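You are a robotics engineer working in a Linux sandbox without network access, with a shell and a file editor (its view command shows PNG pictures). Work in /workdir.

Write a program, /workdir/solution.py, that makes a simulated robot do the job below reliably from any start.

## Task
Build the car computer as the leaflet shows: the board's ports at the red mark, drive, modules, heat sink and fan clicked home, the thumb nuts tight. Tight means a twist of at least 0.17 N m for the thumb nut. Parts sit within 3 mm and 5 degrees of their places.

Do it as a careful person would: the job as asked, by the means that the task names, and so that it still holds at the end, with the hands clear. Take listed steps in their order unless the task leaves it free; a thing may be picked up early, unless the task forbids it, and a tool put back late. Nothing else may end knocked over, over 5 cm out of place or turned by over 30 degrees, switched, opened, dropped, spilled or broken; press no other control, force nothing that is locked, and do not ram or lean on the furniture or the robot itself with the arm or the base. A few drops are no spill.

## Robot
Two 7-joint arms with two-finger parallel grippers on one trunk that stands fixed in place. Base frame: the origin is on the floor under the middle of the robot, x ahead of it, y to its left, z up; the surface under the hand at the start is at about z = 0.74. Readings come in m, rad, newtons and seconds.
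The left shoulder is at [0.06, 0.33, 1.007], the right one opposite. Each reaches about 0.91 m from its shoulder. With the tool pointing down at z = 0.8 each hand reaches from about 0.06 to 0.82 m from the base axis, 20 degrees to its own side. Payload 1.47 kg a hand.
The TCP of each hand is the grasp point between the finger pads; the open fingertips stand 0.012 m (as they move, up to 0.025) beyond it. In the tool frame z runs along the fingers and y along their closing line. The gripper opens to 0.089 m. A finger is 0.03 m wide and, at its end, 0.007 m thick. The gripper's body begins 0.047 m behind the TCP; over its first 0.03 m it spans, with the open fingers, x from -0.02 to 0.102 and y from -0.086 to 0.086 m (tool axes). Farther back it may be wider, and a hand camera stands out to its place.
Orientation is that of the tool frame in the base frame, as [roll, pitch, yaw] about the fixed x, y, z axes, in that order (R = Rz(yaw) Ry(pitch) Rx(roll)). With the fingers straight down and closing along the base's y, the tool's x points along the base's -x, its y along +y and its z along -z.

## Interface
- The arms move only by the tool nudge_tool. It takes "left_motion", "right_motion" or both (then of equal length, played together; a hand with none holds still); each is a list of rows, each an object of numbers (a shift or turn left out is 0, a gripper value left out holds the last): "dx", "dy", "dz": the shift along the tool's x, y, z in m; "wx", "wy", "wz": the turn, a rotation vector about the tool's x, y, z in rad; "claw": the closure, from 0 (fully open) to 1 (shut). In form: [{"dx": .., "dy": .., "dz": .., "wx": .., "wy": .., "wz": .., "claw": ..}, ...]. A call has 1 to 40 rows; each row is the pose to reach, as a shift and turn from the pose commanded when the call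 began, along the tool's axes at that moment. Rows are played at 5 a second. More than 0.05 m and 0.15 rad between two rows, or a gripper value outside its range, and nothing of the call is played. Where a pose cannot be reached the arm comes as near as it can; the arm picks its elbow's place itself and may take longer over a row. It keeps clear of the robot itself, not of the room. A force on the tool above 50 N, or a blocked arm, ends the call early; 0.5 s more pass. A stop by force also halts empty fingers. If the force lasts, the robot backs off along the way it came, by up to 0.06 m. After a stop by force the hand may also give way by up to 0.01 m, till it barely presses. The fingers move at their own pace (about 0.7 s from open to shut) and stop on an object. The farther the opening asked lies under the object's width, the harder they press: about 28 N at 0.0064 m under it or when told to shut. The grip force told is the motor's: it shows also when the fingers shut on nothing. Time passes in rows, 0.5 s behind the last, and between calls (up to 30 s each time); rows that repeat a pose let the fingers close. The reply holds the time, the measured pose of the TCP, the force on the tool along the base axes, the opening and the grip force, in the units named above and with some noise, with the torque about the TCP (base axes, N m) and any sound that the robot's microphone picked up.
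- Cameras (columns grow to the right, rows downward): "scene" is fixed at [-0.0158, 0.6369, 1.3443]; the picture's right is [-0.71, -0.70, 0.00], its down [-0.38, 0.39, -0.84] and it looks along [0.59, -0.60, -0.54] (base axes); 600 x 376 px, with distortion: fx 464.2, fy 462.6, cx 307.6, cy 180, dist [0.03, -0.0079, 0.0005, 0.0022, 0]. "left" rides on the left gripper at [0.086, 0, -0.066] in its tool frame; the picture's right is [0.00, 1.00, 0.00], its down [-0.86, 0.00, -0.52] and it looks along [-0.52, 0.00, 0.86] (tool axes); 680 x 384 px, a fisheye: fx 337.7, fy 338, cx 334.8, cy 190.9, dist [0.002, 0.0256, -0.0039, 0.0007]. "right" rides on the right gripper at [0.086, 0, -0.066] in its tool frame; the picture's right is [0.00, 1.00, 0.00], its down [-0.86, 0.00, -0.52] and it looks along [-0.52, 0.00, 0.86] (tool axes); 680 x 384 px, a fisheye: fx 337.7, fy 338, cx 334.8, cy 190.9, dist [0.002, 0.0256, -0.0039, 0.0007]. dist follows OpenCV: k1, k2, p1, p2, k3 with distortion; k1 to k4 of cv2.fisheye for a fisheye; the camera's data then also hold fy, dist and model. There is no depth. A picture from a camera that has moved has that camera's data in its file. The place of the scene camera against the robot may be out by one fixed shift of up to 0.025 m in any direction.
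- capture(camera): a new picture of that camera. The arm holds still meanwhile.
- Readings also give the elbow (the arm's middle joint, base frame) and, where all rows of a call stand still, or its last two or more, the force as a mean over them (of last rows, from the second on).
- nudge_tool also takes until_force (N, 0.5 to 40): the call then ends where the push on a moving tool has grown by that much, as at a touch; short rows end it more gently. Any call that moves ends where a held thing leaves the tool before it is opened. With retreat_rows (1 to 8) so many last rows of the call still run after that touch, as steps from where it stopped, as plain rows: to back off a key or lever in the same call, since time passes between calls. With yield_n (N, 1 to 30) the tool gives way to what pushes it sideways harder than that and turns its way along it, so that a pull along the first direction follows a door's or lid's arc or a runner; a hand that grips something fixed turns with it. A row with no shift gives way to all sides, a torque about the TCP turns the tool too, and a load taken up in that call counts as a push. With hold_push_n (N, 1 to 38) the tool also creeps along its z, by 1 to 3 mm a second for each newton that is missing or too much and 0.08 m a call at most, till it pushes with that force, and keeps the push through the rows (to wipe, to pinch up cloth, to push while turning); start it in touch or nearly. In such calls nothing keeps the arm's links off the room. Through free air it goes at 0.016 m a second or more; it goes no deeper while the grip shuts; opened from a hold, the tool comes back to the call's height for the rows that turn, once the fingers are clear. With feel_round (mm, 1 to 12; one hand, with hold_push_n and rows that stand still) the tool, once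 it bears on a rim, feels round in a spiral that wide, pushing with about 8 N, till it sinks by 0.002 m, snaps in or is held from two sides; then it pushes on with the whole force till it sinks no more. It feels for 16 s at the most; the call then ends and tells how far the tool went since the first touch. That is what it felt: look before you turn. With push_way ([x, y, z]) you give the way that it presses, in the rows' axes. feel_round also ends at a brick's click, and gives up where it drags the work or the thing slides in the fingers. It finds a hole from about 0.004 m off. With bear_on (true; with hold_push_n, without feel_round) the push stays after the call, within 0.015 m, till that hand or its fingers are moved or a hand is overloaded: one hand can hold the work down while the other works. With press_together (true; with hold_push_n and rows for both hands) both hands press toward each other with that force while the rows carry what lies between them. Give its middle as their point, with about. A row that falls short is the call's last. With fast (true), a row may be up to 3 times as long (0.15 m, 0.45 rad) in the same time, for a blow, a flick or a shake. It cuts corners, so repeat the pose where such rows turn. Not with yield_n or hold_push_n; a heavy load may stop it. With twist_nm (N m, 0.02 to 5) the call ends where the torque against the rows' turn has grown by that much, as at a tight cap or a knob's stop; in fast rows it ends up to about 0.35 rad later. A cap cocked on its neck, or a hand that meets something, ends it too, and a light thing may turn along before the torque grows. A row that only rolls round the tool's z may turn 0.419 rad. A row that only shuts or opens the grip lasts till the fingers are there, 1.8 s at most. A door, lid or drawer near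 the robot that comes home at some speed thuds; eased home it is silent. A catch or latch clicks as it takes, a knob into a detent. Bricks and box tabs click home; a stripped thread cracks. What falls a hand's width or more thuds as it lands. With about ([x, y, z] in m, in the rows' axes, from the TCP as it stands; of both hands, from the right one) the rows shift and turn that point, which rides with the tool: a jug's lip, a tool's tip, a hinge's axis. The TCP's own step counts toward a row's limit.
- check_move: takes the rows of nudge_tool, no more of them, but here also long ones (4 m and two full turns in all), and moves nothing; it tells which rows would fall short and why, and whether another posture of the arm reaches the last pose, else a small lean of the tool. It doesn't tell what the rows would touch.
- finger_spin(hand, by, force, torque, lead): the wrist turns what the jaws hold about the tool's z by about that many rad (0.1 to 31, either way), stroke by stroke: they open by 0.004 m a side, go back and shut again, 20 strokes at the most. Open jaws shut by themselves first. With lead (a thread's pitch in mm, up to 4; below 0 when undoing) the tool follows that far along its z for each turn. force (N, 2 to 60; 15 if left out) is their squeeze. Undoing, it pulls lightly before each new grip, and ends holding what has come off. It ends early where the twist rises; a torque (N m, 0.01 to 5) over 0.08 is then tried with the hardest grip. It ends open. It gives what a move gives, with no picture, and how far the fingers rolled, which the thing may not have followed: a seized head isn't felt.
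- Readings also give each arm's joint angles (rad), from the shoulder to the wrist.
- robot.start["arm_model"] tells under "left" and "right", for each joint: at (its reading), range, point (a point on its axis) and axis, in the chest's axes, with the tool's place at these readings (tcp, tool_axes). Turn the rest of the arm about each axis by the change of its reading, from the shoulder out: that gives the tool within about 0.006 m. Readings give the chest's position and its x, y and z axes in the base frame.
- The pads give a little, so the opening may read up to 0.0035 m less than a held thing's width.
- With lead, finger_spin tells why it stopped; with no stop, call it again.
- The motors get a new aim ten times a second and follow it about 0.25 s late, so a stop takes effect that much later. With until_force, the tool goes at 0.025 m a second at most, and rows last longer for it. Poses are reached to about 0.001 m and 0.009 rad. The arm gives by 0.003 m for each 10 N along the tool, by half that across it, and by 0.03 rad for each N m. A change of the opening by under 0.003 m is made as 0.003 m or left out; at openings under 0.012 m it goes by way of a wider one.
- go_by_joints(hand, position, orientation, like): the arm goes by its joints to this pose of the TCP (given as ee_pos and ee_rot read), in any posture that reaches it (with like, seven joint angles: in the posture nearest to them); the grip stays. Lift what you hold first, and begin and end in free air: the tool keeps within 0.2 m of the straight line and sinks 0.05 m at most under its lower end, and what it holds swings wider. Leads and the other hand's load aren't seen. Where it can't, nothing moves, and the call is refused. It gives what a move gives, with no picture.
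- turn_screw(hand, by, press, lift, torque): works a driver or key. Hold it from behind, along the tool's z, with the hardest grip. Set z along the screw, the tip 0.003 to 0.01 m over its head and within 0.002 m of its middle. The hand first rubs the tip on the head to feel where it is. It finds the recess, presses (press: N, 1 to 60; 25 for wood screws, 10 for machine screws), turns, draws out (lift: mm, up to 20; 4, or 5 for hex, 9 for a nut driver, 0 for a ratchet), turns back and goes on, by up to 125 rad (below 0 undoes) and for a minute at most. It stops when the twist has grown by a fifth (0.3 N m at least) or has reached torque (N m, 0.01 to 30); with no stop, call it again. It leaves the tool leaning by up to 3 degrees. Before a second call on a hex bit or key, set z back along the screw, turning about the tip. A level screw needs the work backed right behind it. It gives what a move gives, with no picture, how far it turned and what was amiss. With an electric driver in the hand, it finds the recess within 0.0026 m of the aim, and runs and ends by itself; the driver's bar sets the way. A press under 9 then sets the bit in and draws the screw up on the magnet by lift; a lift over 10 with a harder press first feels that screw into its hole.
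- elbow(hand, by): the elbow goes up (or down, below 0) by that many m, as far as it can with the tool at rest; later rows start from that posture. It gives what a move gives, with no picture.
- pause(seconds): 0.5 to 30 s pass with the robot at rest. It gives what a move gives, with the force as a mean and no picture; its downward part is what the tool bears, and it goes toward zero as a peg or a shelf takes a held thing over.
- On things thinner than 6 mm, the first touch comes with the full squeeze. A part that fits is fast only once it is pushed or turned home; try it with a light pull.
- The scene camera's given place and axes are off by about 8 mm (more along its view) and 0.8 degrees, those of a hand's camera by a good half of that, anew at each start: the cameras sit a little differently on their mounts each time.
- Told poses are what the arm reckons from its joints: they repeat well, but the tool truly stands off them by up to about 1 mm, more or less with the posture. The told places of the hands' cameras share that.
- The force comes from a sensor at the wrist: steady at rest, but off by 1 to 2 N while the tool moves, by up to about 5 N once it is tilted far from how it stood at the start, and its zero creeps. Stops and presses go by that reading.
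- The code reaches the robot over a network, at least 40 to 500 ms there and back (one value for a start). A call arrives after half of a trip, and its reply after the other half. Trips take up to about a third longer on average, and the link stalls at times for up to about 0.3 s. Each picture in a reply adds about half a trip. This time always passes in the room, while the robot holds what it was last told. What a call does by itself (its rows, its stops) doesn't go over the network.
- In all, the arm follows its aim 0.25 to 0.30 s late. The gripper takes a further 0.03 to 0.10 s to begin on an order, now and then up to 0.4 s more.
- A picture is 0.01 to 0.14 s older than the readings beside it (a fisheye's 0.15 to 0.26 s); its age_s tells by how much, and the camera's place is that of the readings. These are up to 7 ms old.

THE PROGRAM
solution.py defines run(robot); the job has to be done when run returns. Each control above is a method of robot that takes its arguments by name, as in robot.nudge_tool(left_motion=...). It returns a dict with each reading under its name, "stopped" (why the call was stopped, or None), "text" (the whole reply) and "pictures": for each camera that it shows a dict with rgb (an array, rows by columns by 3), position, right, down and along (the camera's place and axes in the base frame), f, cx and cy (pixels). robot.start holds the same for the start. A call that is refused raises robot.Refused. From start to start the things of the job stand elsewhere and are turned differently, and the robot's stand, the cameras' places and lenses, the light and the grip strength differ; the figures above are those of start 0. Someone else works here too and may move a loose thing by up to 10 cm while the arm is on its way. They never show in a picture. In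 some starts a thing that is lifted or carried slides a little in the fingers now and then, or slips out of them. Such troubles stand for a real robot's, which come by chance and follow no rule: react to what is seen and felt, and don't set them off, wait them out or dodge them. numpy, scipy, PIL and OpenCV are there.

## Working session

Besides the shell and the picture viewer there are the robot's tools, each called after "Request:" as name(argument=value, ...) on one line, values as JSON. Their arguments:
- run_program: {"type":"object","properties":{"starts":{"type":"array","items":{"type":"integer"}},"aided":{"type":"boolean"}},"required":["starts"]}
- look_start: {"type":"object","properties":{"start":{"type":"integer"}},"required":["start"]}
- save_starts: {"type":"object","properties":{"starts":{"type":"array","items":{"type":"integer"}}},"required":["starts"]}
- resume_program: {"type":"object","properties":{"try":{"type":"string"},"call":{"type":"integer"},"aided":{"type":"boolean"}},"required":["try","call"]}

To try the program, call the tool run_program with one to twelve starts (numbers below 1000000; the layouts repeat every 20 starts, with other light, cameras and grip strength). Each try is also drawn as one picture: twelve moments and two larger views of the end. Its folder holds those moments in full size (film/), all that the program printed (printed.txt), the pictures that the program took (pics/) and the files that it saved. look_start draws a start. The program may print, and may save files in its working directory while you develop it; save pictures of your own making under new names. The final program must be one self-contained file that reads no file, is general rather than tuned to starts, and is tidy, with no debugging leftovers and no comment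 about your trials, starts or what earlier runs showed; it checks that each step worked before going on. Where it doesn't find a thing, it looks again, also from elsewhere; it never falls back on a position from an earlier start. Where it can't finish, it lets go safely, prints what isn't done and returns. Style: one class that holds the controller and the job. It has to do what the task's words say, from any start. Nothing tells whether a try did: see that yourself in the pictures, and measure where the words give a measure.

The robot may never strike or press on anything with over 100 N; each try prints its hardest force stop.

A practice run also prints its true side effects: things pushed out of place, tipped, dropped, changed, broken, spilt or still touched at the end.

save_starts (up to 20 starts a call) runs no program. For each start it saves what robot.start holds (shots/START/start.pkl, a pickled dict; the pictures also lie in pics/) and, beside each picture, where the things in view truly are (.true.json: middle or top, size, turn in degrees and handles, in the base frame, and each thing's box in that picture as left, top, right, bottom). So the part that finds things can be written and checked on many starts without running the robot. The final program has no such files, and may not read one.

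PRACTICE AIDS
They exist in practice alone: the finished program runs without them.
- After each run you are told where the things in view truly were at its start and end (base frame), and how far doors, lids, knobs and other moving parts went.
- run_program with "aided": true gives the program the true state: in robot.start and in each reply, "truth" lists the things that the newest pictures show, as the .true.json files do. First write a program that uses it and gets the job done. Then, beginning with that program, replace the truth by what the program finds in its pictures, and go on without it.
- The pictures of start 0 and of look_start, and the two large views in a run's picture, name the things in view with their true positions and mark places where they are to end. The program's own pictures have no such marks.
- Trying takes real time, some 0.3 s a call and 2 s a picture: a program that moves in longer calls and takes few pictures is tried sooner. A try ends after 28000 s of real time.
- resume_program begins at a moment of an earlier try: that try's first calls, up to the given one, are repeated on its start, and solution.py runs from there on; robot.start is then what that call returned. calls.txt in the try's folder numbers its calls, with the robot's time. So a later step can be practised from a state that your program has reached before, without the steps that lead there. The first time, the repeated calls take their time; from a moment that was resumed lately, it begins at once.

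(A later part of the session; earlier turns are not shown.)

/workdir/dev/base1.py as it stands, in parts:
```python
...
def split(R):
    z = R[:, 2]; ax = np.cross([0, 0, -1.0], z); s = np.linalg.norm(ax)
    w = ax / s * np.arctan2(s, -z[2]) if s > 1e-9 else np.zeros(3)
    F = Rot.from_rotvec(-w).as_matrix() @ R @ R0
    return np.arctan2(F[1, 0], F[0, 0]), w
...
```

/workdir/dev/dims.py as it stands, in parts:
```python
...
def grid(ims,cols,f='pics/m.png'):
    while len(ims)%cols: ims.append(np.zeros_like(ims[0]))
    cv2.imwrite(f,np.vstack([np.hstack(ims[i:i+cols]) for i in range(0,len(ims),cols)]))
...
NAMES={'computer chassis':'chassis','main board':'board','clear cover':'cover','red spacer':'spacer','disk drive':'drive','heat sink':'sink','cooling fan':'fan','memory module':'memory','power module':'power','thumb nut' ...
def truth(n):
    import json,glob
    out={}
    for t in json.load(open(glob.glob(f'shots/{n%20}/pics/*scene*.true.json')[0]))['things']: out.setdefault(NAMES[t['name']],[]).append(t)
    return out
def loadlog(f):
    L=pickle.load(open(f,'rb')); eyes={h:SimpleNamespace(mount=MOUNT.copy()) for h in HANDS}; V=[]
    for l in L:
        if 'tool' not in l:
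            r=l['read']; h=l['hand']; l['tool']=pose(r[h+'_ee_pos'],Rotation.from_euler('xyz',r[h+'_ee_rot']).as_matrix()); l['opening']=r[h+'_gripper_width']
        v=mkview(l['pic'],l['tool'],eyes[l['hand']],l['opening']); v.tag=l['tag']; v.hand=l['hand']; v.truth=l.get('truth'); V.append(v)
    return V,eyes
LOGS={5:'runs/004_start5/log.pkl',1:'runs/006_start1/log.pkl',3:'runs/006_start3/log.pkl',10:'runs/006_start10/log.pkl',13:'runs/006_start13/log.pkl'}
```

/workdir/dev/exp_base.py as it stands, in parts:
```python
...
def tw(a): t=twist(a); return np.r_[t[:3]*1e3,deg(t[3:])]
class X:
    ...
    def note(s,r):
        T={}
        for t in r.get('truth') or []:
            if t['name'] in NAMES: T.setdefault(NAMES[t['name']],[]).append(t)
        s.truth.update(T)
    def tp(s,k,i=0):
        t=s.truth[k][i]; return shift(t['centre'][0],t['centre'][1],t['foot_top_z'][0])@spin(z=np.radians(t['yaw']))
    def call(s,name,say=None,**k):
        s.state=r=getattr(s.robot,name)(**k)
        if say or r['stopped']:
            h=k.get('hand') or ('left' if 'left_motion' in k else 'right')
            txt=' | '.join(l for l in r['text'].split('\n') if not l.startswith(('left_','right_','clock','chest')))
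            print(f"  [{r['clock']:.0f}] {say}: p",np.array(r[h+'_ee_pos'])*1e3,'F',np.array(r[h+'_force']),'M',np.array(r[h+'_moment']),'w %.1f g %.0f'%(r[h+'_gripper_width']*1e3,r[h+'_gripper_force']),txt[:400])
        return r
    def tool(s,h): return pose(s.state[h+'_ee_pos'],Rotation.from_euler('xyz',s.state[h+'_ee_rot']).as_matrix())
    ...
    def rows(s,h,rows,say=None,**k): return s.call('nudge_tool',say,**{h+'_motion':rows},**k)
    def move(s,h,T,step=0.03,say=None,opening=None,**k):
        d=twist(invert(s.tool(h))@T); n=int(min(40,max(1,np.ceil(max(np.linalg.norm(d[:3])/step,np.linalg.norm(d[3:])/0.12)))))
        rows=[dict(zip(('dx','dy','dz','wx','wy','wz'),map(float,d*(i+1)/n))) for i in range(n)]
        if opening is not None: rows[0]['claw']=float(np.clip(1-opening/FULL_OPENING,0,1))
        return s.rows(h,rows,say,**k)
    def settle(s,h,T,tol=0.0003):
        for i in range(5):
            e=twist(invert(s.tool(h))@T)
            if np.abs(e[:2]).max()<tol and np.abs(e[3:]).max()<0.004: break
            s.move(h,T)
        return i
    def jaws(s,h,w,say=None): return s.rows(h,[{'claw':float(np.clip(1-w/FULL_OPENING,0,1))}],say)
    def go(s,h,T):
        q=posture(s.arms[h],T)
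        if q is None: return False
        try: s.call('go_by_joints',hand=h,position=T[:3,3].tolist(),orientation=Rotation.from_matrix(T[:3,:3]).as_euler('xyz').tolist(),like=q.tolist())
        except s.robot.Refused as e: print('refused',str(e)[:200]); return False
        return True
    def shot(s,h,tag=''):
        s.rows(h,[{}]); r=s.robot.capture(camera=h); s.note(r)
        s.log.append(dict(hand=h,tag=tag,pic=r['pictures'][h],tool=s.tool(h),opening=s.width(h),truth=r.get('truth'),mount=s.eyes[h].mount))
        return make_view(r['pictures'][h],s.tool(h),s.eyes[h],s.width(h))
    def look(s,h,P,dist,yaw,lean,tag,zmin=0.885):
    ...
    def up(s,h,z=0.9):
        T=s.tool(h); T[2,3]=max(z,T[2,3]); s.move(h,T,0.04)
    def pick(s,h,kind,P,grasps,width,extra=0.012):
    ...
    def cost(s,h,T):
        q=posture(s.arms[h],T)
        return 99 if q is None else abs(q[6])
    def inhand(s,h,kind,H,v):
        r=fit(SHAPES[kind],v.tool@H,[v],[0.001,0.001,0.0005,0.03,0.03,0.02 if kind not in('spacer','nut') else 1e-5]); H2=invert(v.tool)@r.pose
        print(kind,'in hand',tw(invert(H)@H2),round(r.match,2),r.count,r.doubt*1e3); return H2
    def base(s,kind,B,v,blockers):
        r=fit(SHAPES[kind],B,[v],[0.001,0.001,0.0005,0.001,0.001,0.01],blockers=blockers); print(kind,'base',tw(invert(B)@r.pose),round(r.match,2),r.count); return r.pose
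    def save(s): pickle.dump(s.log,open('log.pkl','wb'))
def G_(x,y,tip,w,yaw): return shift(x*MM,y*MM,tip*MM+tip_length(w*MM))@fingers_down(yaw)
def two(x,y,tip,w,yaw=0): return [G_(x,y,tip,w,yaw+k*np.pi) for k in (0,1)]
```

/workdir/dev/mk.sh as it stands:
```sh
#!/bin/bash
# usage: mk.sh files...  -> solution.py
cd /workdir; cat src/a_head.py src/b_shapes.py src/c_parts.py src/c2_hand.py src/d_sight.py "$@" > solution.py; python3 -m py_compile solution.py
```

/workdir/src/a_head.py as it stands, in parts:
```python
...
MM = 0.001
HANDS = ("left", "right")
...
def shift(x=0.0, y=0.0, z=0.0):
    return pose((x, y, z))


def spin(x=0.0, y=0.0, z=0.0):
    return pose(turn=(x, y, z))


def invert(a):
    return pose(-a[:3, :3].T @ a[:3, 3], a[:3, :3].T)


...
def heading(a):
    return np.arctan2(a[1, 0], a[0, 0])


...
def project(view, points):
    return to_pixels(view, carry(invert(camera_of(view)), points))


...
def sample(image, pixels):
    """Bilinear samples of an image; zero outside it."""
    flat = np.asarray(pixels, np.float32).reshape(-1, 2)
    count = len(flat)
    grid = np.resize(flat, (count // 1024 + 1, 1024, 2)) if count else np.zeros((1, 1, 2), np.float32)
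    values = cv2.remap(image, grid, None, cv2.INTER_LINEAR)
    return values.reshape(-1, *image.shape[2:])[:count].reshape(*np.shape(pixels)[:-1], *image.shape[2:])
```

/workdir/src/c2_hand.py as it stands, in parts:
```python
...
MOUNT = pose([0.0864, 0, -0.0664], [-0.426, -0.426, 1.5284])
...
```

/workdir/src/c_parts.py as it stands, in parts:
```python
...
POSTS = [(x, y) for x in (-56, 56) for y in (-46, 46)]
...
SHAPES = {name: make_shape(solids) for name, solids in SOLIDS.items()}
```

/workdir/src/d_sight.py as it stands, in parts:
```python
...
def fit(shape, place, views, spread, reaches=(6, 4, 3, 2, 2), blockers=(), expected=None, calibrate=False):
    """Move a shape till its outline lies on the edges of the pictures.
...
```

View /workdir/runs/007_start5/film.png

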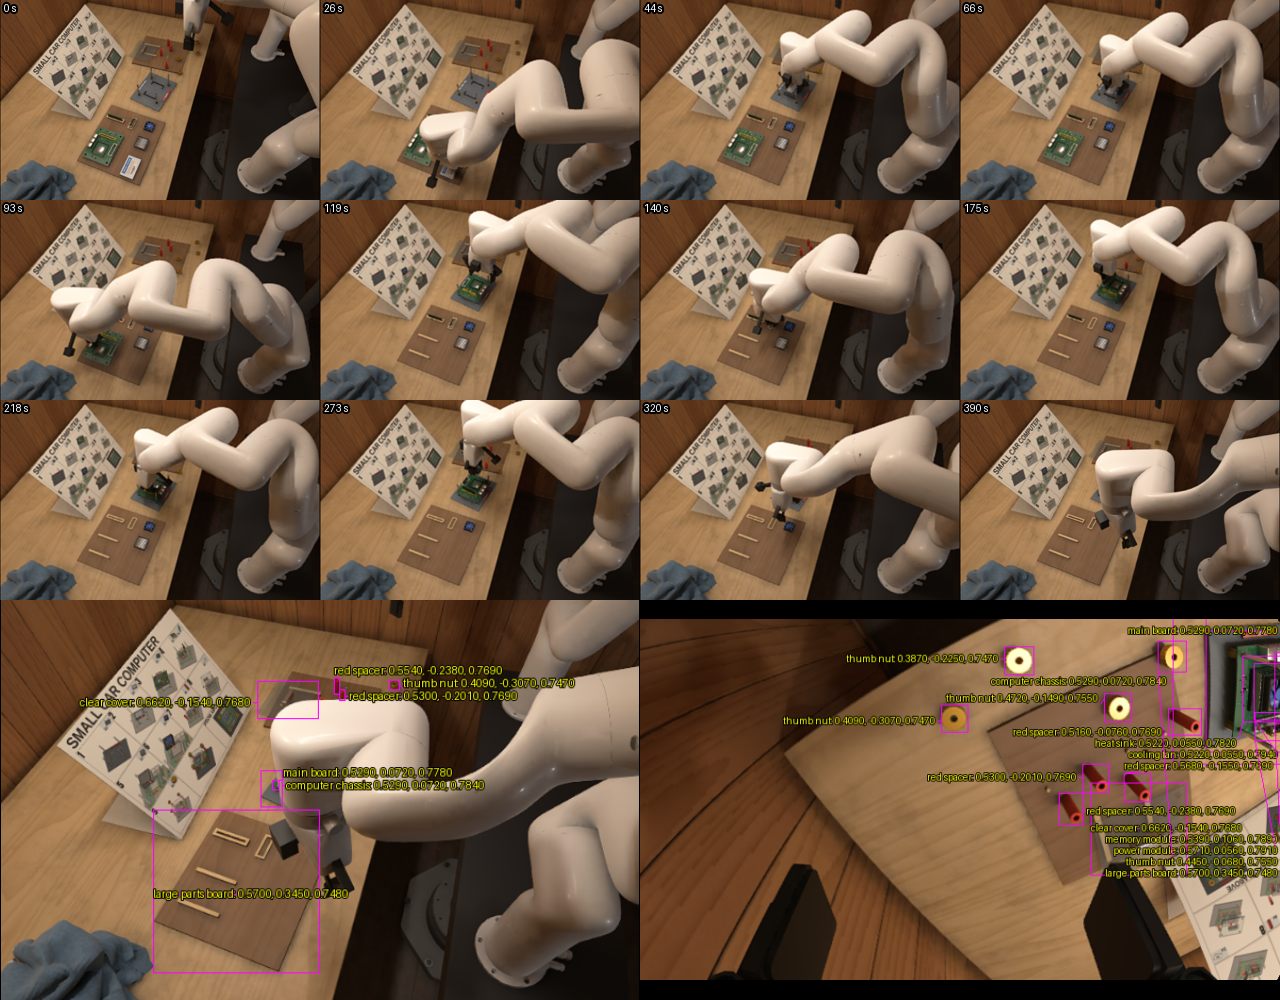

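```bash
cd /workdir; grep -n heard runs/007_start5/printed.txt | cut -c1-60,200-500; grep -n -i 'heard\|snap' runs/007_start5/calls.txt | head; sed -n 85,100p runs/007_start5/calls.txt | cut -c1-150; cat > /tmp/v2.py <<'E'
exec(open('dev/dims.py').read())
L=pickle.load(open('runs/007_start5/log.pkl','rb'))
ims=[]
for l in L:
    if l['tag'].split()[-1] in('above','in','done') and l['tag'].split()[0] in('power','memory','sink','fan'):
        im=(255*(l['pic']['rgb'][::-1,::-1,::-1]/255.)**0.7).astype(np.uint8)[:270,160:520]; im=cv2.resize(im,(400,300),interpolation=cv2.INTER_CUBIC); cv2.putText(im,l['tag'],(3,14),0,0.5,(0,255,255),1); ims.append(im)
grid([ims[3*j+i] for i in range(3) for j in range(4)],4)
E
python3 /tmp/v2.py
```

```text
27:  [61] push: p [532.3  74.4 772.3] F [-7.1  5.1 19.8] M [
145:  [304] push: p [524.5  55.5 803.8] F [-4.3  3.  15.5] M
85 101.5 s capture
86 102.8 s nudge_tool
87 103.8 s nudge_tool
88 104.0 s capture
89 105.1 s nudge_tool
90 106.1 s nudge_tool
91 107.0 s nudge_tool
92 108.0 s nudge_tool
93 108.9 s nudge_tool
94 109.9 s nudge_tool
95 112.8 s nudge_tool
96 113.8 s nudge_tool
97 114.0 s capture
98 115.3 s nudge_tool
99 116.5 s nudge_tool
100 117.8 s nudge_tool
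```

View /workdir/pics/m.png

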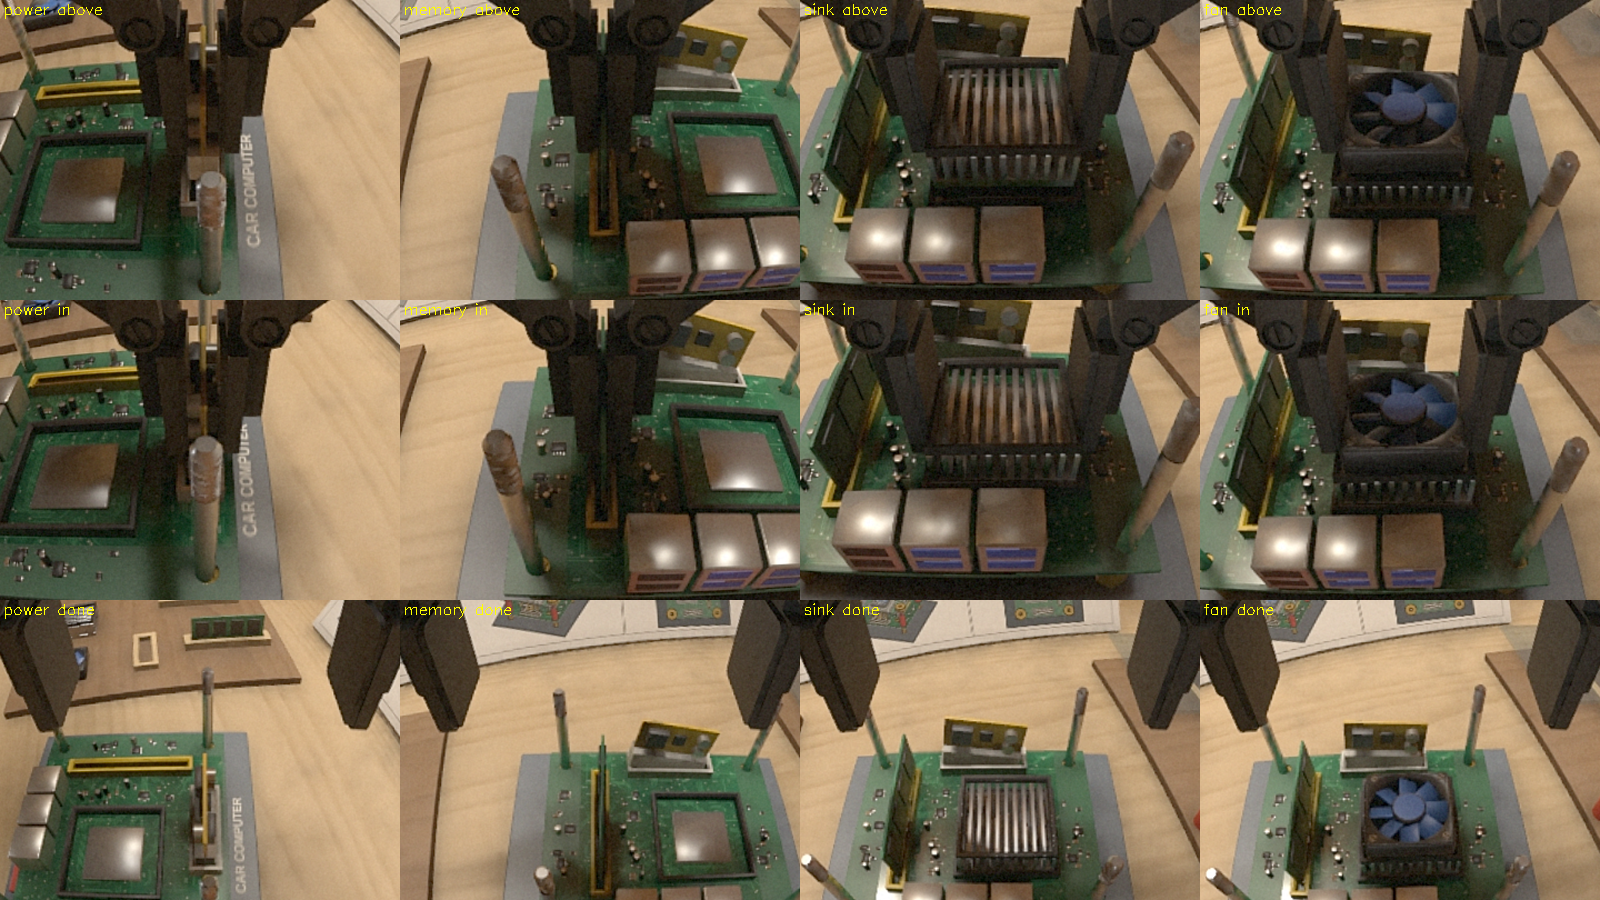

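```bash
cd /workdir && awk '$2>50 && $2<56' runs/007_start5/calls.txt; awk '$2>349 && $2<353' runs/007_start5/calls.txt; awk '$2>110 && $2<115' runs/007_start5/calls.txt;  grep -n '\[53\]\|\[351\]\|\[113\]' runs/007_start5/printed.txt | cut -c1-100
cat > dev/exp2.py <<'E'
def run(robot):
    s=X(robot); h='left'
    s.rows(h,[{}]*2,'start')
    for f in (5,10,15,25):
        s.rows(h,[{}]*6,f'hold {f} yield',hold_push_n=f,yield_n=1)
        s.rows(h,[{}]*2,'after')
    s.rows(h,[{}]*10,f'hold 25',hold_push_n=25)
    s.rows(h,[{}]*2,'after')
    s.rows(h,[{}]*10,f'yield',yield_n=1)
    print(s.state['text'])
    s.move(h,shift(z=0.003)@s.tool(h),0.001,say='pull',until_force=4)
    s.rows(h,[{}]*2,'after')
    s.move(h,shift(z=0.003)@s.tool(h),0.001,say='pull',until_force=4)
    s.rows(h,[{}]*2,'after')
E
sed -i "s/if not l.startswith(('left_','right_','clock','chest')))/if not l.startswith(('left_','right_','clock','chest')) and 'joints allow' not in l).replace('; the commanded pose now lies on the row'+chr(39)+'s line, as far along as the tool got','').replace('the force on the tool changed by as much as was asked','TOUCH')/" dev/exp_base.py
dev/mk.sh dev/arm.py dev/exp_base.py dev/exp2.py
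```

```text
42 50.9 s nudge_tool
43 53.0 s nudge_tool
44 54.0 s nudge_tool
45 54.9 s nudge_tool
302 349.8 s nudge_tool
303 351.2 s nudge_tool
95 112.8 s nudge_tool
96 113.8 s nudge_tool
97 114.0 s capture
11:  [53] down: p [532.3  73.9 773.8] F [-0.2  0.1  0.8] M [0.01 0.01 0.  ] w 53.9 g 28 left joints 
45:  [113] down: p [487.6  82.  847.3] F [-0.3  0.1  0.7] M [0.1  0.01 0.01] w 18.0 g 28 left joints
165:  [351] down: p [524.9  53.9 816.4] F [-0.3  1.5  0. ] M [-0.08  0.11 -0.03] w 40.0 g 28 left jo
```

Request:
resume_program(try="007_start5", call=43)

```text
start 5: the program ran to its end; ended at 79 s after 16 calls; force stops 0; side effects: cc base is still touched; cc drive is still touched; picture: runs/008_start5/film.png
truly, at the start (base frame, m): computer chassis middle [0.532, 0.073, 0.784], turned 78.0 degrees; main board middle [0.633, 0.391, 0.766], turned -94.0 degrees; clear cover middle [0.662, -0.154, 0.768], turned 85.0 degrees; red spacer middle [0.516, -0.076, 0.769], turned 127.0 degrees; red spacer middle [0.568, -0.155, 0.769], turned 28.0 degrees; red spacer middle [0.53, -0.201, 0.769], turned -90.0 degrees; red spacer middle [0.554, -0.238, 0.769], turned -165.0 degrees; disk drive middle [0.501, 0.438, 0.753], turned -94.0 degrees; heat sink middle [0.494, 0.34, 0.757], turned -94.0 degrees; cooling fan middle [0.489, 0.26, 0.754], turned -94.0 degrees; memory module middle [0.64, 0.265, 0.763], turned -94.0 degrees; power module middle [0.563, 0.265, 0.764], turned -94.0 degrees; thumb nut middle [0.445, -0.068, 0.755], turned 118.0 degrees; thumb nut middle [0.472, -0.149, 0.755], turned -90.0 degrees; thumb nut middle [0.387, -0.225, 0.747], turned 64.0 degrees; thumb nut middle [0.409, -0.307, 0.747], turned -62.0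 degrees
truly, at the end (base frame, m): computer chassis middle [0.532, 0.073, 0.784], turned 78.0 degrees; main board middle [0.633, 0.391, 0.766], turned -94.0 degrees; clear cover middle [0.662, -0.154, 0.768], turned 85.0 degrees; red spacer middle [0.516, -0.076, 0.769], turned 127.0 degrees; red spacer middle [0.568, -0.155, 0.769], turned 28.0 degrees; red spacer middle [0.53, -0.201, 0.769], turned -90.0 degrees; red spacer middle [0.554, -0.238, 0.769], turned -165.0 degrees; disk drive middle [0.532, 0.073, 0.754], turned 78.0 degrees; heat sink middle [0.494, 0.34, 0.757], turned -94.0 degrees; cooling fan middle [0.489, 0.26, 0.754], turned -94.0 degrees; memory module middle [0.64, 0.265, 0.763], turned -94.0 degrees; power module middle [0.563, 0.265, 0.764], turned -94.0 degrees; thumb nut middle [0.445, -0.068, 0.755], turned 118.0 degrees; thumb nut middle [0.472, -0.149, 0.755], turned -90.0 degrees; thumb nut middle [0.387, -0.225, 0.747], turned 64.0 degrees; thumb nut middle [0.409, -0.307, 0.747], turned -62.0 degrees
  [54] start: p [532.3  74.  774. ] F [-0.2  0.   0.7] M [ 0.   -0.01  0.  ] w 53.9 g 28 
  [56] hold 5 yield: p [532.4  73.9 773.8] F [0.  0.8 3.3] M [ 0.07  0.   -0.01] w 53.9 g 28 
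  [57] after: p [532.4  73.9 773.8] F [-0.1  0.7  3.4] M [ 0.09 -0.01 -0.01] w 53.9 g 28 
  [59] hold 10 yield: p [532.5  74.  773.6] F [-0.8  1.2  9.7] M [0.16 0.09 0.01] w 53.9 g 28 
  [60] after: p [532.5  73.9 773.6] F [-0.9  1.2  9.8] M [0.16 0.08 0.  ] w 53.9 g 28 
  [62] hold 15 yield: p [532.6  74.  773.4] F [-0.3  0.1 13.3] M [0.11 0.11 0.  ] w 53.9 g 28 
  [64] after: p [532.6  74.  773.4] F [-0.4  0.1 13.3] M [0.13 0.09 0.  ] w 53.9 g 28 
  [66] hold 25 yield: p [532.3  74.2 772.2] F [-0.1  0.1 22. ] M [ 0.14  0.23 -0.01] w 53.9 g 28 heard: snap
  [67] after: p [532.3  74.2 772.2] F [ 0.   0.2 22.1] M [ 0.13  0.25 -0.02] w 53.9 g 28 
  [69] hold 25: p [532.3  74.2 772.2] F [-1.1  0.7 24. ] M [ 0.14  0.25 -0.01] w 53.9 g 29 
  [70] after: p [532.3  74.2 772.2] F [-1.   0.7 23.9] M [ 0.14  0.27 -0.02] w 53.9 g 28 
  [73] yield: p [532.3  74.2 772.2] F [-0.9  0.6 24. ] M [ 0.15  0.28 -0.03] w 53.9 g 28 
clock: 73.3
left_ee_pos: [0.5323, 0.0742, 0.7722]
left_ee_rot: [-3.136, -0.007, -1.779]
left_force: [-0.9, 0.6, 24.0]
left_mean force: [-1.01, 0.64, 23.97]
left_moment: [0.15, 0.28, -0.03]
left_gripper_width: 0.0539
left_gripper_force: 27.7
left_joint angles: [0.464, 0.501, 0.031, 1.972, -0.016, 0.663, -1.276]
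left_elbow: [0.226, 0.245, 1.2391]
right_ee_pos: [0.3996, -0.3001, 1.0002]
right_ee_rot: [3.14, -0.003, 2.641]
right_force: [0.2, 0.1, -0.2]
right_mean force: [0.0, 0.12, -0.18]
right_moment: [-0.01, 0.03, 0.0]
right_gripper_width: 0.0887
right_gripper_force: 0.0
right_joint angles: [0.079, -0.457, 0.007, 2.382, 0.007, 1.218, -2.559]
right_elbow: [-0.0221, -0.336, 1.293]
left joints allow a turn about the tool's z of: [2.443, -5.061]
chest position: [-0.0003, 0.0001, 1.0069]
chest axes: [[1.0, 0.0, 0.0004], [0.0, 1.0, 0.0001], [-0.0004, -0.0001, 1.0]]
  [75] pull: p [532.3  74.2 772.2] F [ 1.9 -0.8 18.1] M [ 0.1   0.23 -0.02] w 53.9 g 28 
  [76] after: p [532.3  74.2 772.2] F [ 1.9 -1.  18.1] M [ 0.13  0.22 -0.04] w 53.9 g 28 
  [78] pull: p [532.3  74.2 772.2] F [ 0.5 -0.3  0.1] M [-0.01  0.   -0.01] w 53.9 g 28 stopped in row 4 (left hand): TOUCH
  [79] after: p [532.3  74.2 772.2] F [ 0.3 -0.2 -0.1] M [0. 0. 0.] w 53.9 g 28
```

```bash
cd /workdir
tail -3 runs/007_start5/calls.txt
cat > dev/exp3.py <<'E'
def run(robot):
    s=X(robot)
    try: main(s)
    finally: s.save()
def thread(s,h,kind,H,C,seat,above,others):
    goal=lambda z: C@seat@shift(z=z*MM)@invert(H)
    T=goal(above+8); s.go(h,shift(z=max(0.9-T[2,3],0.02))@T)
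    s.move(h,goal(above+5)); s.settle(h,goal(above+5)); v=s.shot(h,kind+' above')
    H=s.inhand(h,kind,H,v); C=s.base('chassis',C,v,[(SHAPES[kind],v.tool@H)][:kind!='cover']+others)
    s.move(h,goal(above+2)); s.settle(h,goal(above+2))
    rep=lambda t: print('   ',t,tw(invert(C@seat)@s.tool(h)@H)); rep('start')
    s.move(h,goal(above-8),0.002,until_force=4,say='enter'); rep('touch')
    return H,C,goal,rep
def main(s):
    h='right'; r=s.robot.capture(camera='scene'); s.note(r); s.shot(h)
    sg=-1; C=s.tp('chassis'); c=C[:3,3]+[0,0,0.025]
    V=[s.look(h,c,0.2,y*sg,pt,'chassis') for y,pt in ((0.5,0.2),(1.8,-0.1),(3.3,-0.25),(4.7,0.15))]; V=[v for v in V if v]
    r=fit(SHAPES['board'],C@shift(z=0.029),V,[0.01,0.01,0.01,0.002,0.002,0.05],(20,14,10,6,4,3,2,2),calibrate=True); B=r.pose
    r=fit(SHAPES['chassis'],B@shift(z=-0.029),V,[0.01,0.01,0.01,0.002,0.002,0.05],blockers=[(SHAPES['board'],B)],calibrate=True); C=r.pose
    print('calib',tw(invert(C)@B),r.match,(s.eyes[h].mount-MOUNT)[:3,3]*1e3)
    o=[(SHAPES['board'],B)]
    SP=[(.516,-.076),(.568,-.155),(.53,-.201),(.554,-.238)]; NU=[(.445,-.068,.748),(.472,-.149,.748),(.387,-.225,.74),(.409,-.307,.74)]
    for (x,y),(px,py) in zip(SP,POSTS):
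        H,G=s.pick(h,'spacer',shift(x,y,0.748)@spin(z=-2.2),[G_(0,0,22,14,0)],0.014)
        yaw=np.arctan2(py,px); seat=min([shift(px*MM,py*MM,0.031)@spin(z=yaw+k*np.pi) for k in (0,1)],key=lambda t:s.cost(h,C@t@G))
        H,C,goal,rep=thread(s,h,'spacer',H,C,seat,57,o)
        s.move(h,goal(-2),0.004,until_force=8,yield_n=2,say='down'); rep('down')
        s.jaws(h,0.021,'open'); s.up(h); s.shot(h,'done')
    P=shift(.662,-.154,.757)@spin(z=np.radians(85))
    G=min(two(0,0,6,10),key=lambda G:max(s.cost(h,P@G),s.cost(h,C@G)))
    H,G=s.pick(h,'cover',P,[G],0.010)
    H,C,goal,rep=thread(s,h,'cover',H,C,shift(z=0.073),15,o)
    s.move(h,goal(-2),0.002,until_force=8,yield_n=2,say='down'); rep('down')
    s.jaws(h,0.021,'open'); s.up(h); s.shot(h,'done')
    for p,(px,py) in list(zip(NU,POSTS))[:2]:
        H,G=s.pick(h,'nut',shift(*p)@spin(z=-2.2),[G_(0,0,4,25,0)],0.025)
        seat=shift(px*MM,py*MM,0.076)@spin(z=-2.2-heading(C))
        H,C,goal,rep=thread(s,h,'nut',H,C,seat,12,o)
        s.rows(h,[{}]*4,'hold',hold_push_n=3,yield_n=1); rep('held')
        for i in range(5):
            r=s.call('finger_spin','spin',hand=h,by=(6.28 if i==0 else 31),lead=1.0,torque=0.22); rep('spun'); s.shot(h,'spun'); print(s.truth.get('nut'))
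            if r['stopped']: break
        s.up(h)
E
dev/mk.sh dev/arm.py dev/exp_base.py dev/exp3.py
```

```text
322 386.4 s capture
323 387.6 s nudge_tool
324 390.1 s go_by_joints
```

Request:
resume_program(try="007_start5", call=324, aided=true)

```text
start 5: the program ran to its end; ended at 1022 s after 284 calls; force stops 0; side effects: none; picture: runs/009_start5/film.png
truly, at the start (base frame, m): computer chassis middle [0.532, 0.073, 0.784], turned 78.0 degrees; main board middle [0.633, 0.391, 0.766], turned -94.0 degrees; clear cover middle [0.662, -0.154, 0.768], turned 85.0 degrees; red spacer middle [0.516, -0.076, 0.769], turned 127.0 degrees; red spacer middle [0.568, -0.155, 0.769], turned 28.0 degrees; red spacer middle [0.53, -0.201, 0.769], turned -90.0 degrees; red spacer middle [0.554, -0.238, 0.769], turned -165.0 degrees; disk drive middle [0.501, 0.438, 0.753], turned -94.0 degrees; heat sink middle [0.494, 0.34, 0.757], turned -94.0 degrees; cooling fan middle [0.489, 0.26, 0.754], turned -94.0 degrees; memory module middle [0.64, 0.265, 0.763], turned -94.0 degrees; power module middle [0.563, 0.265, 0.764], turned -94.0 degrees; thumb nut middle [0.445, -0.068, 0.755], turned 118.0 degrees; thumb nut middle [0.472, -0.149, 0.755], turned -90.0 degrees; thumb nut middle [0.387, -0.225, 0.747], turned 64.0 degrees; thumb nut middle [0.409, -0.307, 0.747], turned -62.0 degrees
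truly, at the end (base frame, m): computer chassis middle [0.529, 0.071, 0.784], turned 78.0 degrees; main board middle [0.529, 0.071, 0.778], turned 77.0 degrees; clear cover middle [0.529, 0.072, 0.824], turned 78.0 degrees; red spacer middle [0.563, 0.007, 0.792], turned -180.0 degrees; red spacer middle [0.418, 0.042, 0.746], turned -129.0 degrees; red spacer middle [0.586, 0.116, 0.792], turned -90.0 degrees; red spacer middle [0.496, 0.136, 0.792], turned -101.0 degrees; disk drive middle [0.529, 0.071, 0.754], turned 78.0 degrees; heat sink middle [0.522, 0.054, 0.782], turned 77.0 degrees; cooling fan middle [0.522, 0.054, 0.794], turned 77.0 degrees; memory module middle [0.538, 0.105, 0.789], turned 76.0 degrees; power module middle [0.57, 0.055, 0.791], turned 78.0 degrees; thumb nut middle [0.562, 0.007, 0.824], turned 5.0 degrees; thumb nut middle [0.472, 0.026, 0.824], turned 125.0 degrees; thumb nut middle [0.387, -0.225, 0.747], turned 64.0 degrees; thumb nut middle [0.409, -0.307, 0.747], turned -62.0 degrees
  spun [  -1.35   -0.31    6.85   -1.57   -1.16 -179.71]
[{'name': 'thumb nut', 'centre': [0.562, 0.007, 0.824], 'size': [0.025, 0.025, 0.015], 'yaw': 5.0, 'tilt': 0, 'foot_top_z': [0.817, 0.832]}, {'name': 'thumb nut', 'centre': [0.473, 0.027, 0.829], 'size': [0.025, 0.025, 0.015], 'yaw': -86.0, 'tilt': 0, 'foot_top_z': [0.822, 0.837]}, {'name': 'thumb nut', 'centre': [0.409, -0.307, 0.747], 'size': [0.025, 0.025, 0.015], 'yaw': -62.0, 'tilt': 0, 'foot_top_z': [0.74, 0.755]}]
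  [931] spin: p [471.6  26.1 848.4] F [-0.5 -0.9 -0.2] M [ 0.16 -0.08  0.02] w 37.7 g 0 fingers rolled: 16.057 | strokes: 6
    spun [ -0.57  -0.16   4.56   1.71  -0.21 166.17]
[{'name': 'thumb nut', 'centre': [0.562, 0.007, 0.824], 'size': [0.025, 0.025, 0.015], 'yaw': 5.0, 'tilt': 0, 'foot_top_z': [0.817, 0.832]}, {'name': 'thumb nut', 'centre': [0.472, 0.027, 0.827], 'size': [0.025, 0.025, 0.015], 'yaw': 85.0, 'tilt': 0, 'foot_top_z': [0.819, 0.834]}, {'name': 'thumb nut', 'centre': [0.409, -0.307, 0.747], 'size': [0.025, 0.025, 0.015], 'yaw': -62.0, 'tilt': 0, 'foot_top_z': [0.74, 0.755]}]
  [993] spin: p [471.   25.5 846.3] F [ 0.  -0.9 -0.7] M [0.15 0.   0.01] w 37.7 g 0 fingers rolled: 15.359 | strokes: 6
    spun [   0.28   -0.49    2.46   -1.39    0.72 -174.27]
[{'name': 'thumb nut', 'centre': [0.562, 0.007, 0.824], 'size': [0.025, 0.025, 0.015], 'yaw': 5.0, 'tilt': 0, 'foot_top_z': [0.817, 0.832]}, {'name': 'thumb nut', 'centre': [0.472, 0.026, 0.824], 'size': [0.025, 0.025, 0.015], 'yaw': -75.0, 'tilt': 0, 'foot_top_z': [0.817, 0.832]}, {'name': 'thumb nut', 'centre': [0.409, -0.307, 0.747], 'size': [0.025, 0.025, 0.015], 'yaw': -62.0, 'tilt': 0, 'foot_top_z': [0.74, 0.755]}]
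  [1019] spin: p [471.8  26.  845.5] F [-0.1 -1.  -0.7] M [ 0.16 -0.03  0.01] w 36.8 g 0 fingers rolled: 2.077 | strokes: 3 | stopped: the twist at the wrist rose to the torque asked for
    spun [   0.24   -0.85    1.63    0.47    0.73 -104.2 ]
[{'name': 'thumb nut', 'centre': [0.562, 0.007, 0.824], 'size': [0.025, 0.025, 0.015], 'yaw': 5.0, 'tilt': 0, 'foot_top_z': [0.817, 0.832]}, {'name': 'thumb nut', 'centre': [0.472, 0.026, 0.824], 'size': [0.025, 0.025, 0.015], 'yaw': 125.0, 'tilt': 0, 'foot_top_z': [0.817, 0.832]}, {'name': 'thumb nut', 'centre': [0.387, -0.225, 0.747], 'size': [0.025, 0.025, 0.015], 'yaw': 64.0, 'tilt': 0, 'foot_top_z': [0.74, 0.755]}, {'name': 'thumb nut', 'centre': [0.409, -0.307, 0.747], 'size': [0.025, 0.025, 0.015], 'yaw': -62.0, 'tilt': 0, 'foot_top_z': [0.74, 0.755]}]
```

```bash
cd /workdir; grep -v "^\[{" runs/009_start5/printed.txt | awk '/^    [a-z]+ \[/{sub(/^ +/,"");printf " => %s",$0;next}{printf "\n%s",$0}' | sed -E 's/ +/ /g; s/stopped in row [0-9]+ \(right hand\)//' | grep -v 'lift:' | cut -c1-300
```

```text
calib [-0.46 0.32 30.24 0.05 0.1 -0.84] 0.8167195010916738 [-9.02 -2.53 10.2 ]
spacer seen [ 0.23 -0.38 -0.22 -0.02 -0.09 -0. ] 0.96 [0.41 0.25 0.61 2.33 2.79 0.01]
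 [431] grip: p [515.6 -75.4 794.8] F [ 0.5 -0.6 0.4] M [ 0.1 0.09 -0.01] w 13.3 g 28 
spacer in hand [ 0.99 -0.18 -0.05 0.19 0.08 0. ] 0.64 41 [0.31 0.1 0.38 5.62 9.54 0.01]
chassis base [-0.64 0.59 0.1 0.05 -0.03 -0.03] 0.89 261 => start [ 0.16 -0.02 59.86 0.03 0.12 0.08]
 [448] enter: p [561.7 9. 865.9] F [ 1. -1.1 0.7] M [0.02 0.02 0. ] w 13.3 g 27 => touch [ 0.05 0.4 48.36 0.03 0. 0.08]
 [449] down: p [562. 8.7 859.8] F [ 0.5 -0.3 0.8] M [0.04 0.02 0. ] w 13.3 g 29 : TOUCH => down [ 0.37 0.52 42.26 0.03 0.12 0.08]
 [450] open: p [562. 8.6 859.7] F [ 0.2 -0.2 0.7] M [0.05 0.04 0. ] w 21.2 g 0 
spacer seen [ 0.58 -0.47 -0.95 0.01 -0.09 0. ] 0.96 [0.39 0.25 0.59 2.3 2.74 0.01]
 [472] grip: p [ 567.3 -155.2 794.2] F [ 0.3 -0.3 0.8] M [0.06 0.04 0. ] w 13.3 g 28 
spacer in hand [ 0.89 -0.18 0.24 -0.27 0.4 0. ] 0.71 40 [0.33 0.13 0.41 5.57 9.76 0.01]
chassis base [ 0.6 -0.1 0.02 -0.02 -0.01 0.01] 0.74 286 => start [-0.17 -0.59 58.66 -0.25 0.14 0.26]
 [491] enter: p [473.3 28.5 874.2] F [ 0.2 -0.3 0.9] M [0.07 0.02 0. ] w 13.3 g 28 : TOUCH => touch [-0.97 -0.62 56.96 -0.19 0.26 0.09]
 [492] down: p [473.9 29. 874.2] F [ 0.2 -0.6 1.2] M [0.07 0.06 0. ] w 13.3 g 28 : TOUCH => down [-1.75 -0.63 56.95 -0.19 0.26 0.09]
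 [494] open: p [473.9 29.1 874.2] F [ 0.3 -0.4 0.6] M [0.08 0.05 0.01] w 21.2 g 0 
spacer seen [ 0.38 -0.25 -0.73 0. -0.08 -0. ] 0.94 [0.39 0.25 0.59 2.31 2.75 0.01]
 [511] grip: p [ 529.5 -200.9 794. ] F [ 0.1 -0.4 0.7] M [0.07 0.02 0.01] w 13.6 g 28 
spacer in hand [ 0.55 -0.13 0.47 0.14 0.38 0. ] 0.64 43 [0.3 0.11 0.39 6.14 9.24 0.01]
chassis base [ 0.04 -0.65 -0.15 -0. -0.01 0.1 ] 0.83 317 => start [-0.22 -0.23 58.33 0.1 0.13 -0.01]
 [531] enter: p [586.4 117.6 872.6] F [ 0.3 -0.4 0.7] M [0.06 0.06 0. ] w 13.6 g 28 : TOUCH => touch [ 0.34 0.61 55.73 0.1 0.13 -0.01]
 [533] down: p [586.4 117.8 858.8] F [ 0.3 -0.4 0.7] M [0.07 0.05 0.01] w 13.6 g 28 : TOUCH => down [ 0.44 0.46 41.93 0.1 -0.1 -0.01]
 [534] open: p [586.4 117.8 858.8] F [ 0.2 -0.3 0.4] M [0.06 0.04 0.01] w 20.9 g 0 
spacer seen [ 0.55 -0.24 -1.01 -0.01 -0.07 0. ] 0.95 [0.39 0.25 0.59 2.32 2.73 0.01]
 [553] grip: p [ 553.6 -238.5 793.8] F [ 0.4 -0.5 0.3] M [0.09 0.06 0.01] w 13.9 g 28 
spacer in hand [ 0.86 0.3 0.27 0.41 0.35 -0. ] 0.66 47 [ 0.31 0.11 0.38 4.92 10. 0.01]
chassis base [ 0.16 0.37 0.09 0.02 -0. 0.01] 0.76 380 => start [-0.09 -0.02 59. -0.11 -0.01 0.02]
 [568] enter: p [495.6 137.1 866.3] F [ 1.7 -1.3 0.7] M [0.04 0.02 0.01] w 13.9 g 28 => touch [ 0.78 0.21 49.2 -0.11 -0.07 0.02]
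 [569] down: p [495.6 137. 858.8] F [ 1.2 -1.6 1.5] M [0.06 0.03 0. ] w 13.9 g 27 : TOUCH => down [ 0.88 0.19 41.7 -0.05 -0.07 0.19]
 [570] open: p [495.5 137. 858.6] F [ 0.5 -0.7 0.2] M [0.12 0.1 0. ] w 20.9 g 0 
cover seen [ 0.37 -0.06 1.55 0.24 -0.16 0.55] 0.8 [0.24 0.24 0.23 1.7 1.49 1.19]
 [590] grip: p [ 662. -153.7 789.4] F [-0.1 -0.4 0.2] M [0.08 0. 0.02] w 11.9 g 28 
cover in hand [-0.22 -0.13 0.34 -0.13 0.02 0.18] 0.75 220 [0.06 0.05 0.08 1.53 1.97 0.98]
chassis base [-0.31 0.06 -0.07 0.02 -0.02 -0.03] 0.49 361 => start [-0.49 0.53 17.08 -0.12 0.32 -0.33]
 [606] enter: p [529. 72.2 850.1] F [ 0. -0.8 -0.9] M [0.14 0. 0. ] w 11.9 g 28 => touch [-0.07 -0.34 7.18 0.06 -0.14 0.18]
 [608] down: p [529.3 72.7 845.2] F [-0.3 -1.7 5.4] M [0.08 0.09 0.07] w 11.9 g 28 => down [ 0.56 -0.56 2.27 -0. -0.31 -0.16]
 [609] open: p [529.1 72.6 845.1] F [ 0. -0.6 0.2] M [0.12 0.01 0.01] w 21.2 g 0 
nut seen [ 0.2 -0.21 -0.46 0.01 -0.01 -0. ] 0.91 [0.38 0.25 0.58 2.98 2.99 0.01]
 [631] grip: p [444.5 -68. 776.4] F [ 0. -0.4 0.1] M [0.07 0.02 0. ] w 24.9 g 27 
nut in hand [ 0.69 -0.28 0.44 -0.45 -0.84 0. ] 0.76 48 [ 0.4 0.23 0.31 19.26 14.39 0.01]
chassis base [-0.24 0.23 -0.28 -0. 0.01 -0.06] 0.62 250 => start [-0.07 0.33 14.25 -0.15 0.18 0.12]
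 [646] enter: p [561.8 7.3 850.9] F [ 0.3 -0.6 0.1] M [0.11 0.02 0. ] w 24.9 g 28 : TOUCH => touch [ 0.89 0.2 7.46 0.25 -0.22 0.11]
 [648] hold: p [561.8 7.3 850.9] F [-1.3 -1.8 3.6] M [0.1 0.06 0. ] w 24.9 g 28 => held [ 0.83 0.2 7.46 0.25 -0.11 0.11]
 [668] spin: p [562.4 8.1 849.4] F [ 0. -0.9 -0.4] M [0.14 0. 0.01] w 37.7 g 0 fingers rolled: 6.283 | strokes: 3 => spun [ -1.04 0.52 5.96 -1.52 2.26 -179.89]
 [730] spin: p [561.9 7.2 845.7] F [ 0.1 -1.2 -0.7] M [0.19 0.02 0.01] w 37.1 g 0 fingers rolled: 16.057 | strokes: 6 => spun [ 0.36 0.81 2.26 0.6 -2.26 160.2 ]
 [791] spin: p [562.2 7.2 843. ] F [ 0. -1.2 -0.3] M [ 0.18 0. -0.01] w 36.0 g 0 fingers rolled: 15.708 | strokes: 6 => spun [ 0.23 0.9 -0.44 0.42 -1.82 159.69]
 [816] spin: p [562.6 7.5 842.8] F [-0.1 -0.8 -0.1] M [0.14 0. 0. ] w 36.0 g 0 fingers rolled: 1.466 | strokes: 3 | stopped: the twist at the wrist rose to the torque asked for => spun [ -0.13 0.55 -0.65 0.02 0.85 -123.98]
nut seen [ 0.1 -0.37 -0.4 0. -0. 0. ] 0.9 [0.38 0.25 0.57 2.98 2.98 0.01]
 [833] grip: p [ 472.2 -148.7 776.6] F [ 0. -1. -0.1] M [ 0.15 -0.01 0.01] w 24.9 g 28 
nut in hand [ 0.74 0.26 0.47 0.27 -0.77 -0. ] 0.71 49 [ 0.41 0.23 0.32 18.59 13.58 0.01]
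chassis base [-0.19 -0.52 0.4 -0. 0. -0.01] 0.52 268 => start [-0.13 0.01 14.23 -0.01 0.15 0.01]
 [848] enter: p [473.1 26.8 855.7] F [-0.5 -1.2 -0.1] M [0.12 0.02 0.01] w 24.9 g 28 : TOUCH => touch [ 0.02 -0.1 11.83 0.1 0.09 0.13]
 [850] hold: p [472.9 26.5 852.5] F [ 0. -0.8 -0.7] M [ 0.14 -0.01 0.01] w 24.9 g 28 => held [ 0.39 -0.08 8.63 0.1 0.09 0.13]
 [870] spin: p [472.5 26.4 850.7] F [-0.2 -0.7 -0.3] M [ 0.13 -0.02 0.01] w 37.7 g 0 fingers rolled: 6.283 | strokes: 3 => spun [ -1.35 -0.31 6.85 -1.57 -1.16 -179.71]
 [931] spin: p [471.6 26.1 848.4] F [-0.5 -0.9 -0.2] M [ 0.16 -0.08 0.02] w 37.7 g 0 fingers rolled: 16.057 | strokes: 6 => spun [ -0.57 -0.16 4.56 1.71 -0.21 166.17]
 [993] spin: p [471. 25.5 846.3] F [ 0. -0.9 -0.7] M [0.15 0. 0.01] w 37.7 g 0 fingers rolled: 15.359 | strokes: 6 => spun [ 0.28 -0.49 2.46 -1.39 0.72 -174.27]
 [1019] spin: p [471.8 26. 845.5] F [-0.1 -1. -0.7] M [ 0.16 -0.03 0.01] w 36.8 g 0 fingers rolled: 2.077 | strokes: 3 | stopped: the twist at the wrist rose to the torque asked for => spun [ 0.24 -0.85 1.63 0.47 0.73 -104.2 ]
```

View /workdir/runs/009_start5/film.png

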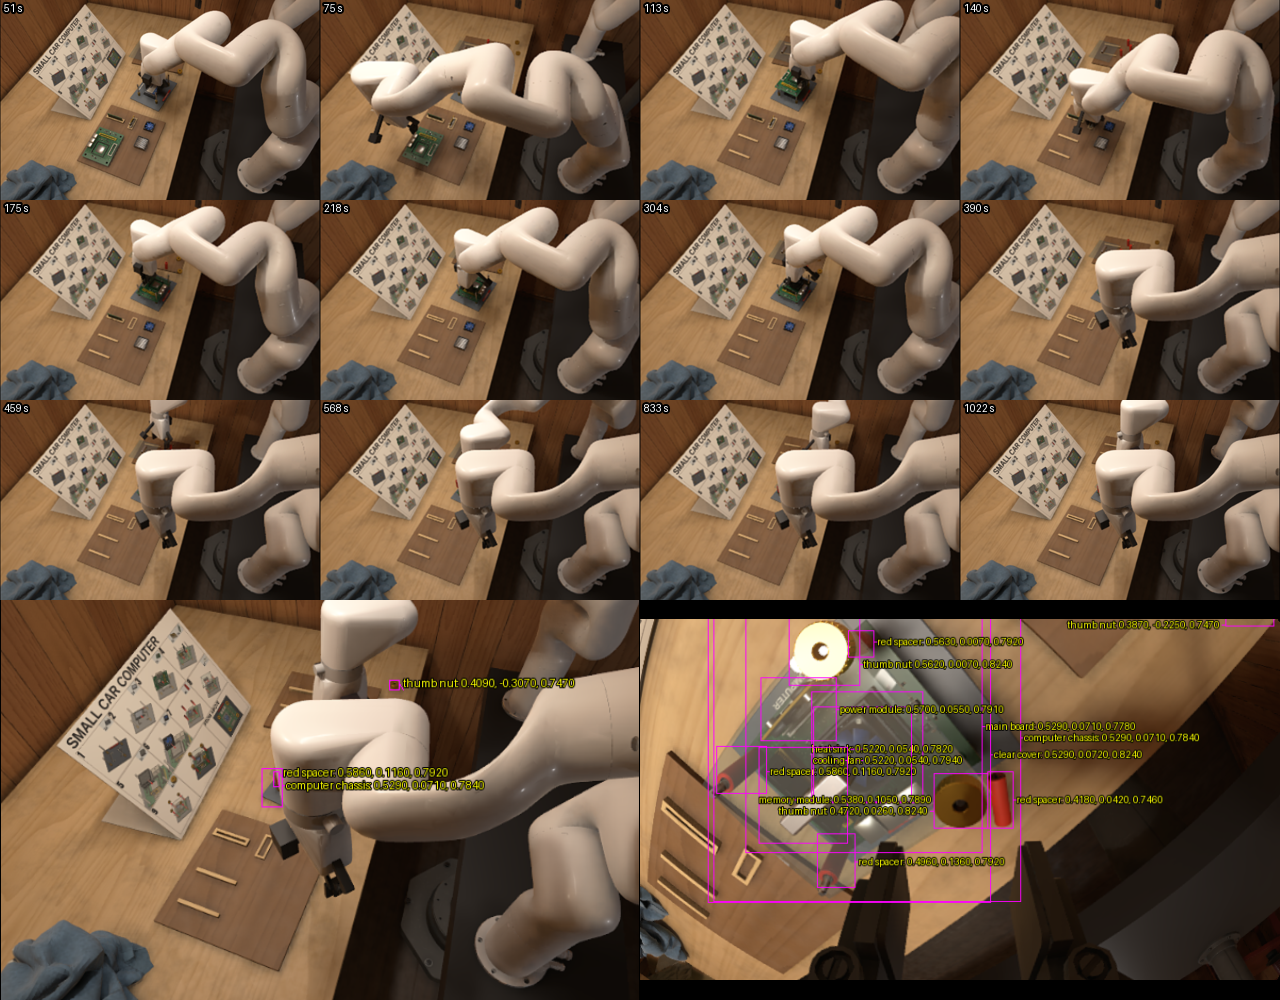

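```bash
cd /workdir
cat > /tmp/f5.py <<'E'
exec(open('dev/dims.py').read())
MT=pickle.load(open('dev/mounts.pkl','rb')); ims=[]
def ortho(v,x0,x1,y0,y1,z,res):
    X,Y=np.meshgrid(np.arange(x1,x0,-res),np.arange(y1,y0,-res),indexing='ij'); P=np.stack([X,Y,np.full_like(X,z)],-1)
    return (255*(np.clip(sample(v.image,project(v,P))[...,::-1],0,255)/255)**0.7).astype(np.uint8).copy()
for n in (1,3):
    V,eyes=loadlog(LOGS[n])
    for h in HANDS: eyes[h].mount=MT[n,h]
    for i,(y0,y1) in ((0,(0.1,0.6)),(13,(-0.45,0.05))):
        im=ortho(V[i],0.3,0.95,y0,y1,0.748,0.00125)
        for x in np.arange(0.3,0.951,0.1): cv2.putText(im,'%.1f'%x,(0,int((0.95-x)/0.00125)),0,0.4,(0,255,255),1)
        ims.append(im)
grid(ims,4)
for n in (1,3):
    V,eyes=loadlog(LOGS[n]); print({t['name']:(t['centre'],t['size'],t['yaw']) for v in V for t in v.truth if t['name'] not in NAMES})
import json,glob
for f in sorted(glob.glob('shots/*/pics/*.true.json')):
    o=[(t['name'],t['centre'],t['size'],t['yaw']) for t in json.load(open(f))['things'] if t['name'] not in NAMES]
    if o: print(f,o)
E
python3 /tmp/f5.py | cut -c1-250 | head -20
```

```text
{}
{}
```

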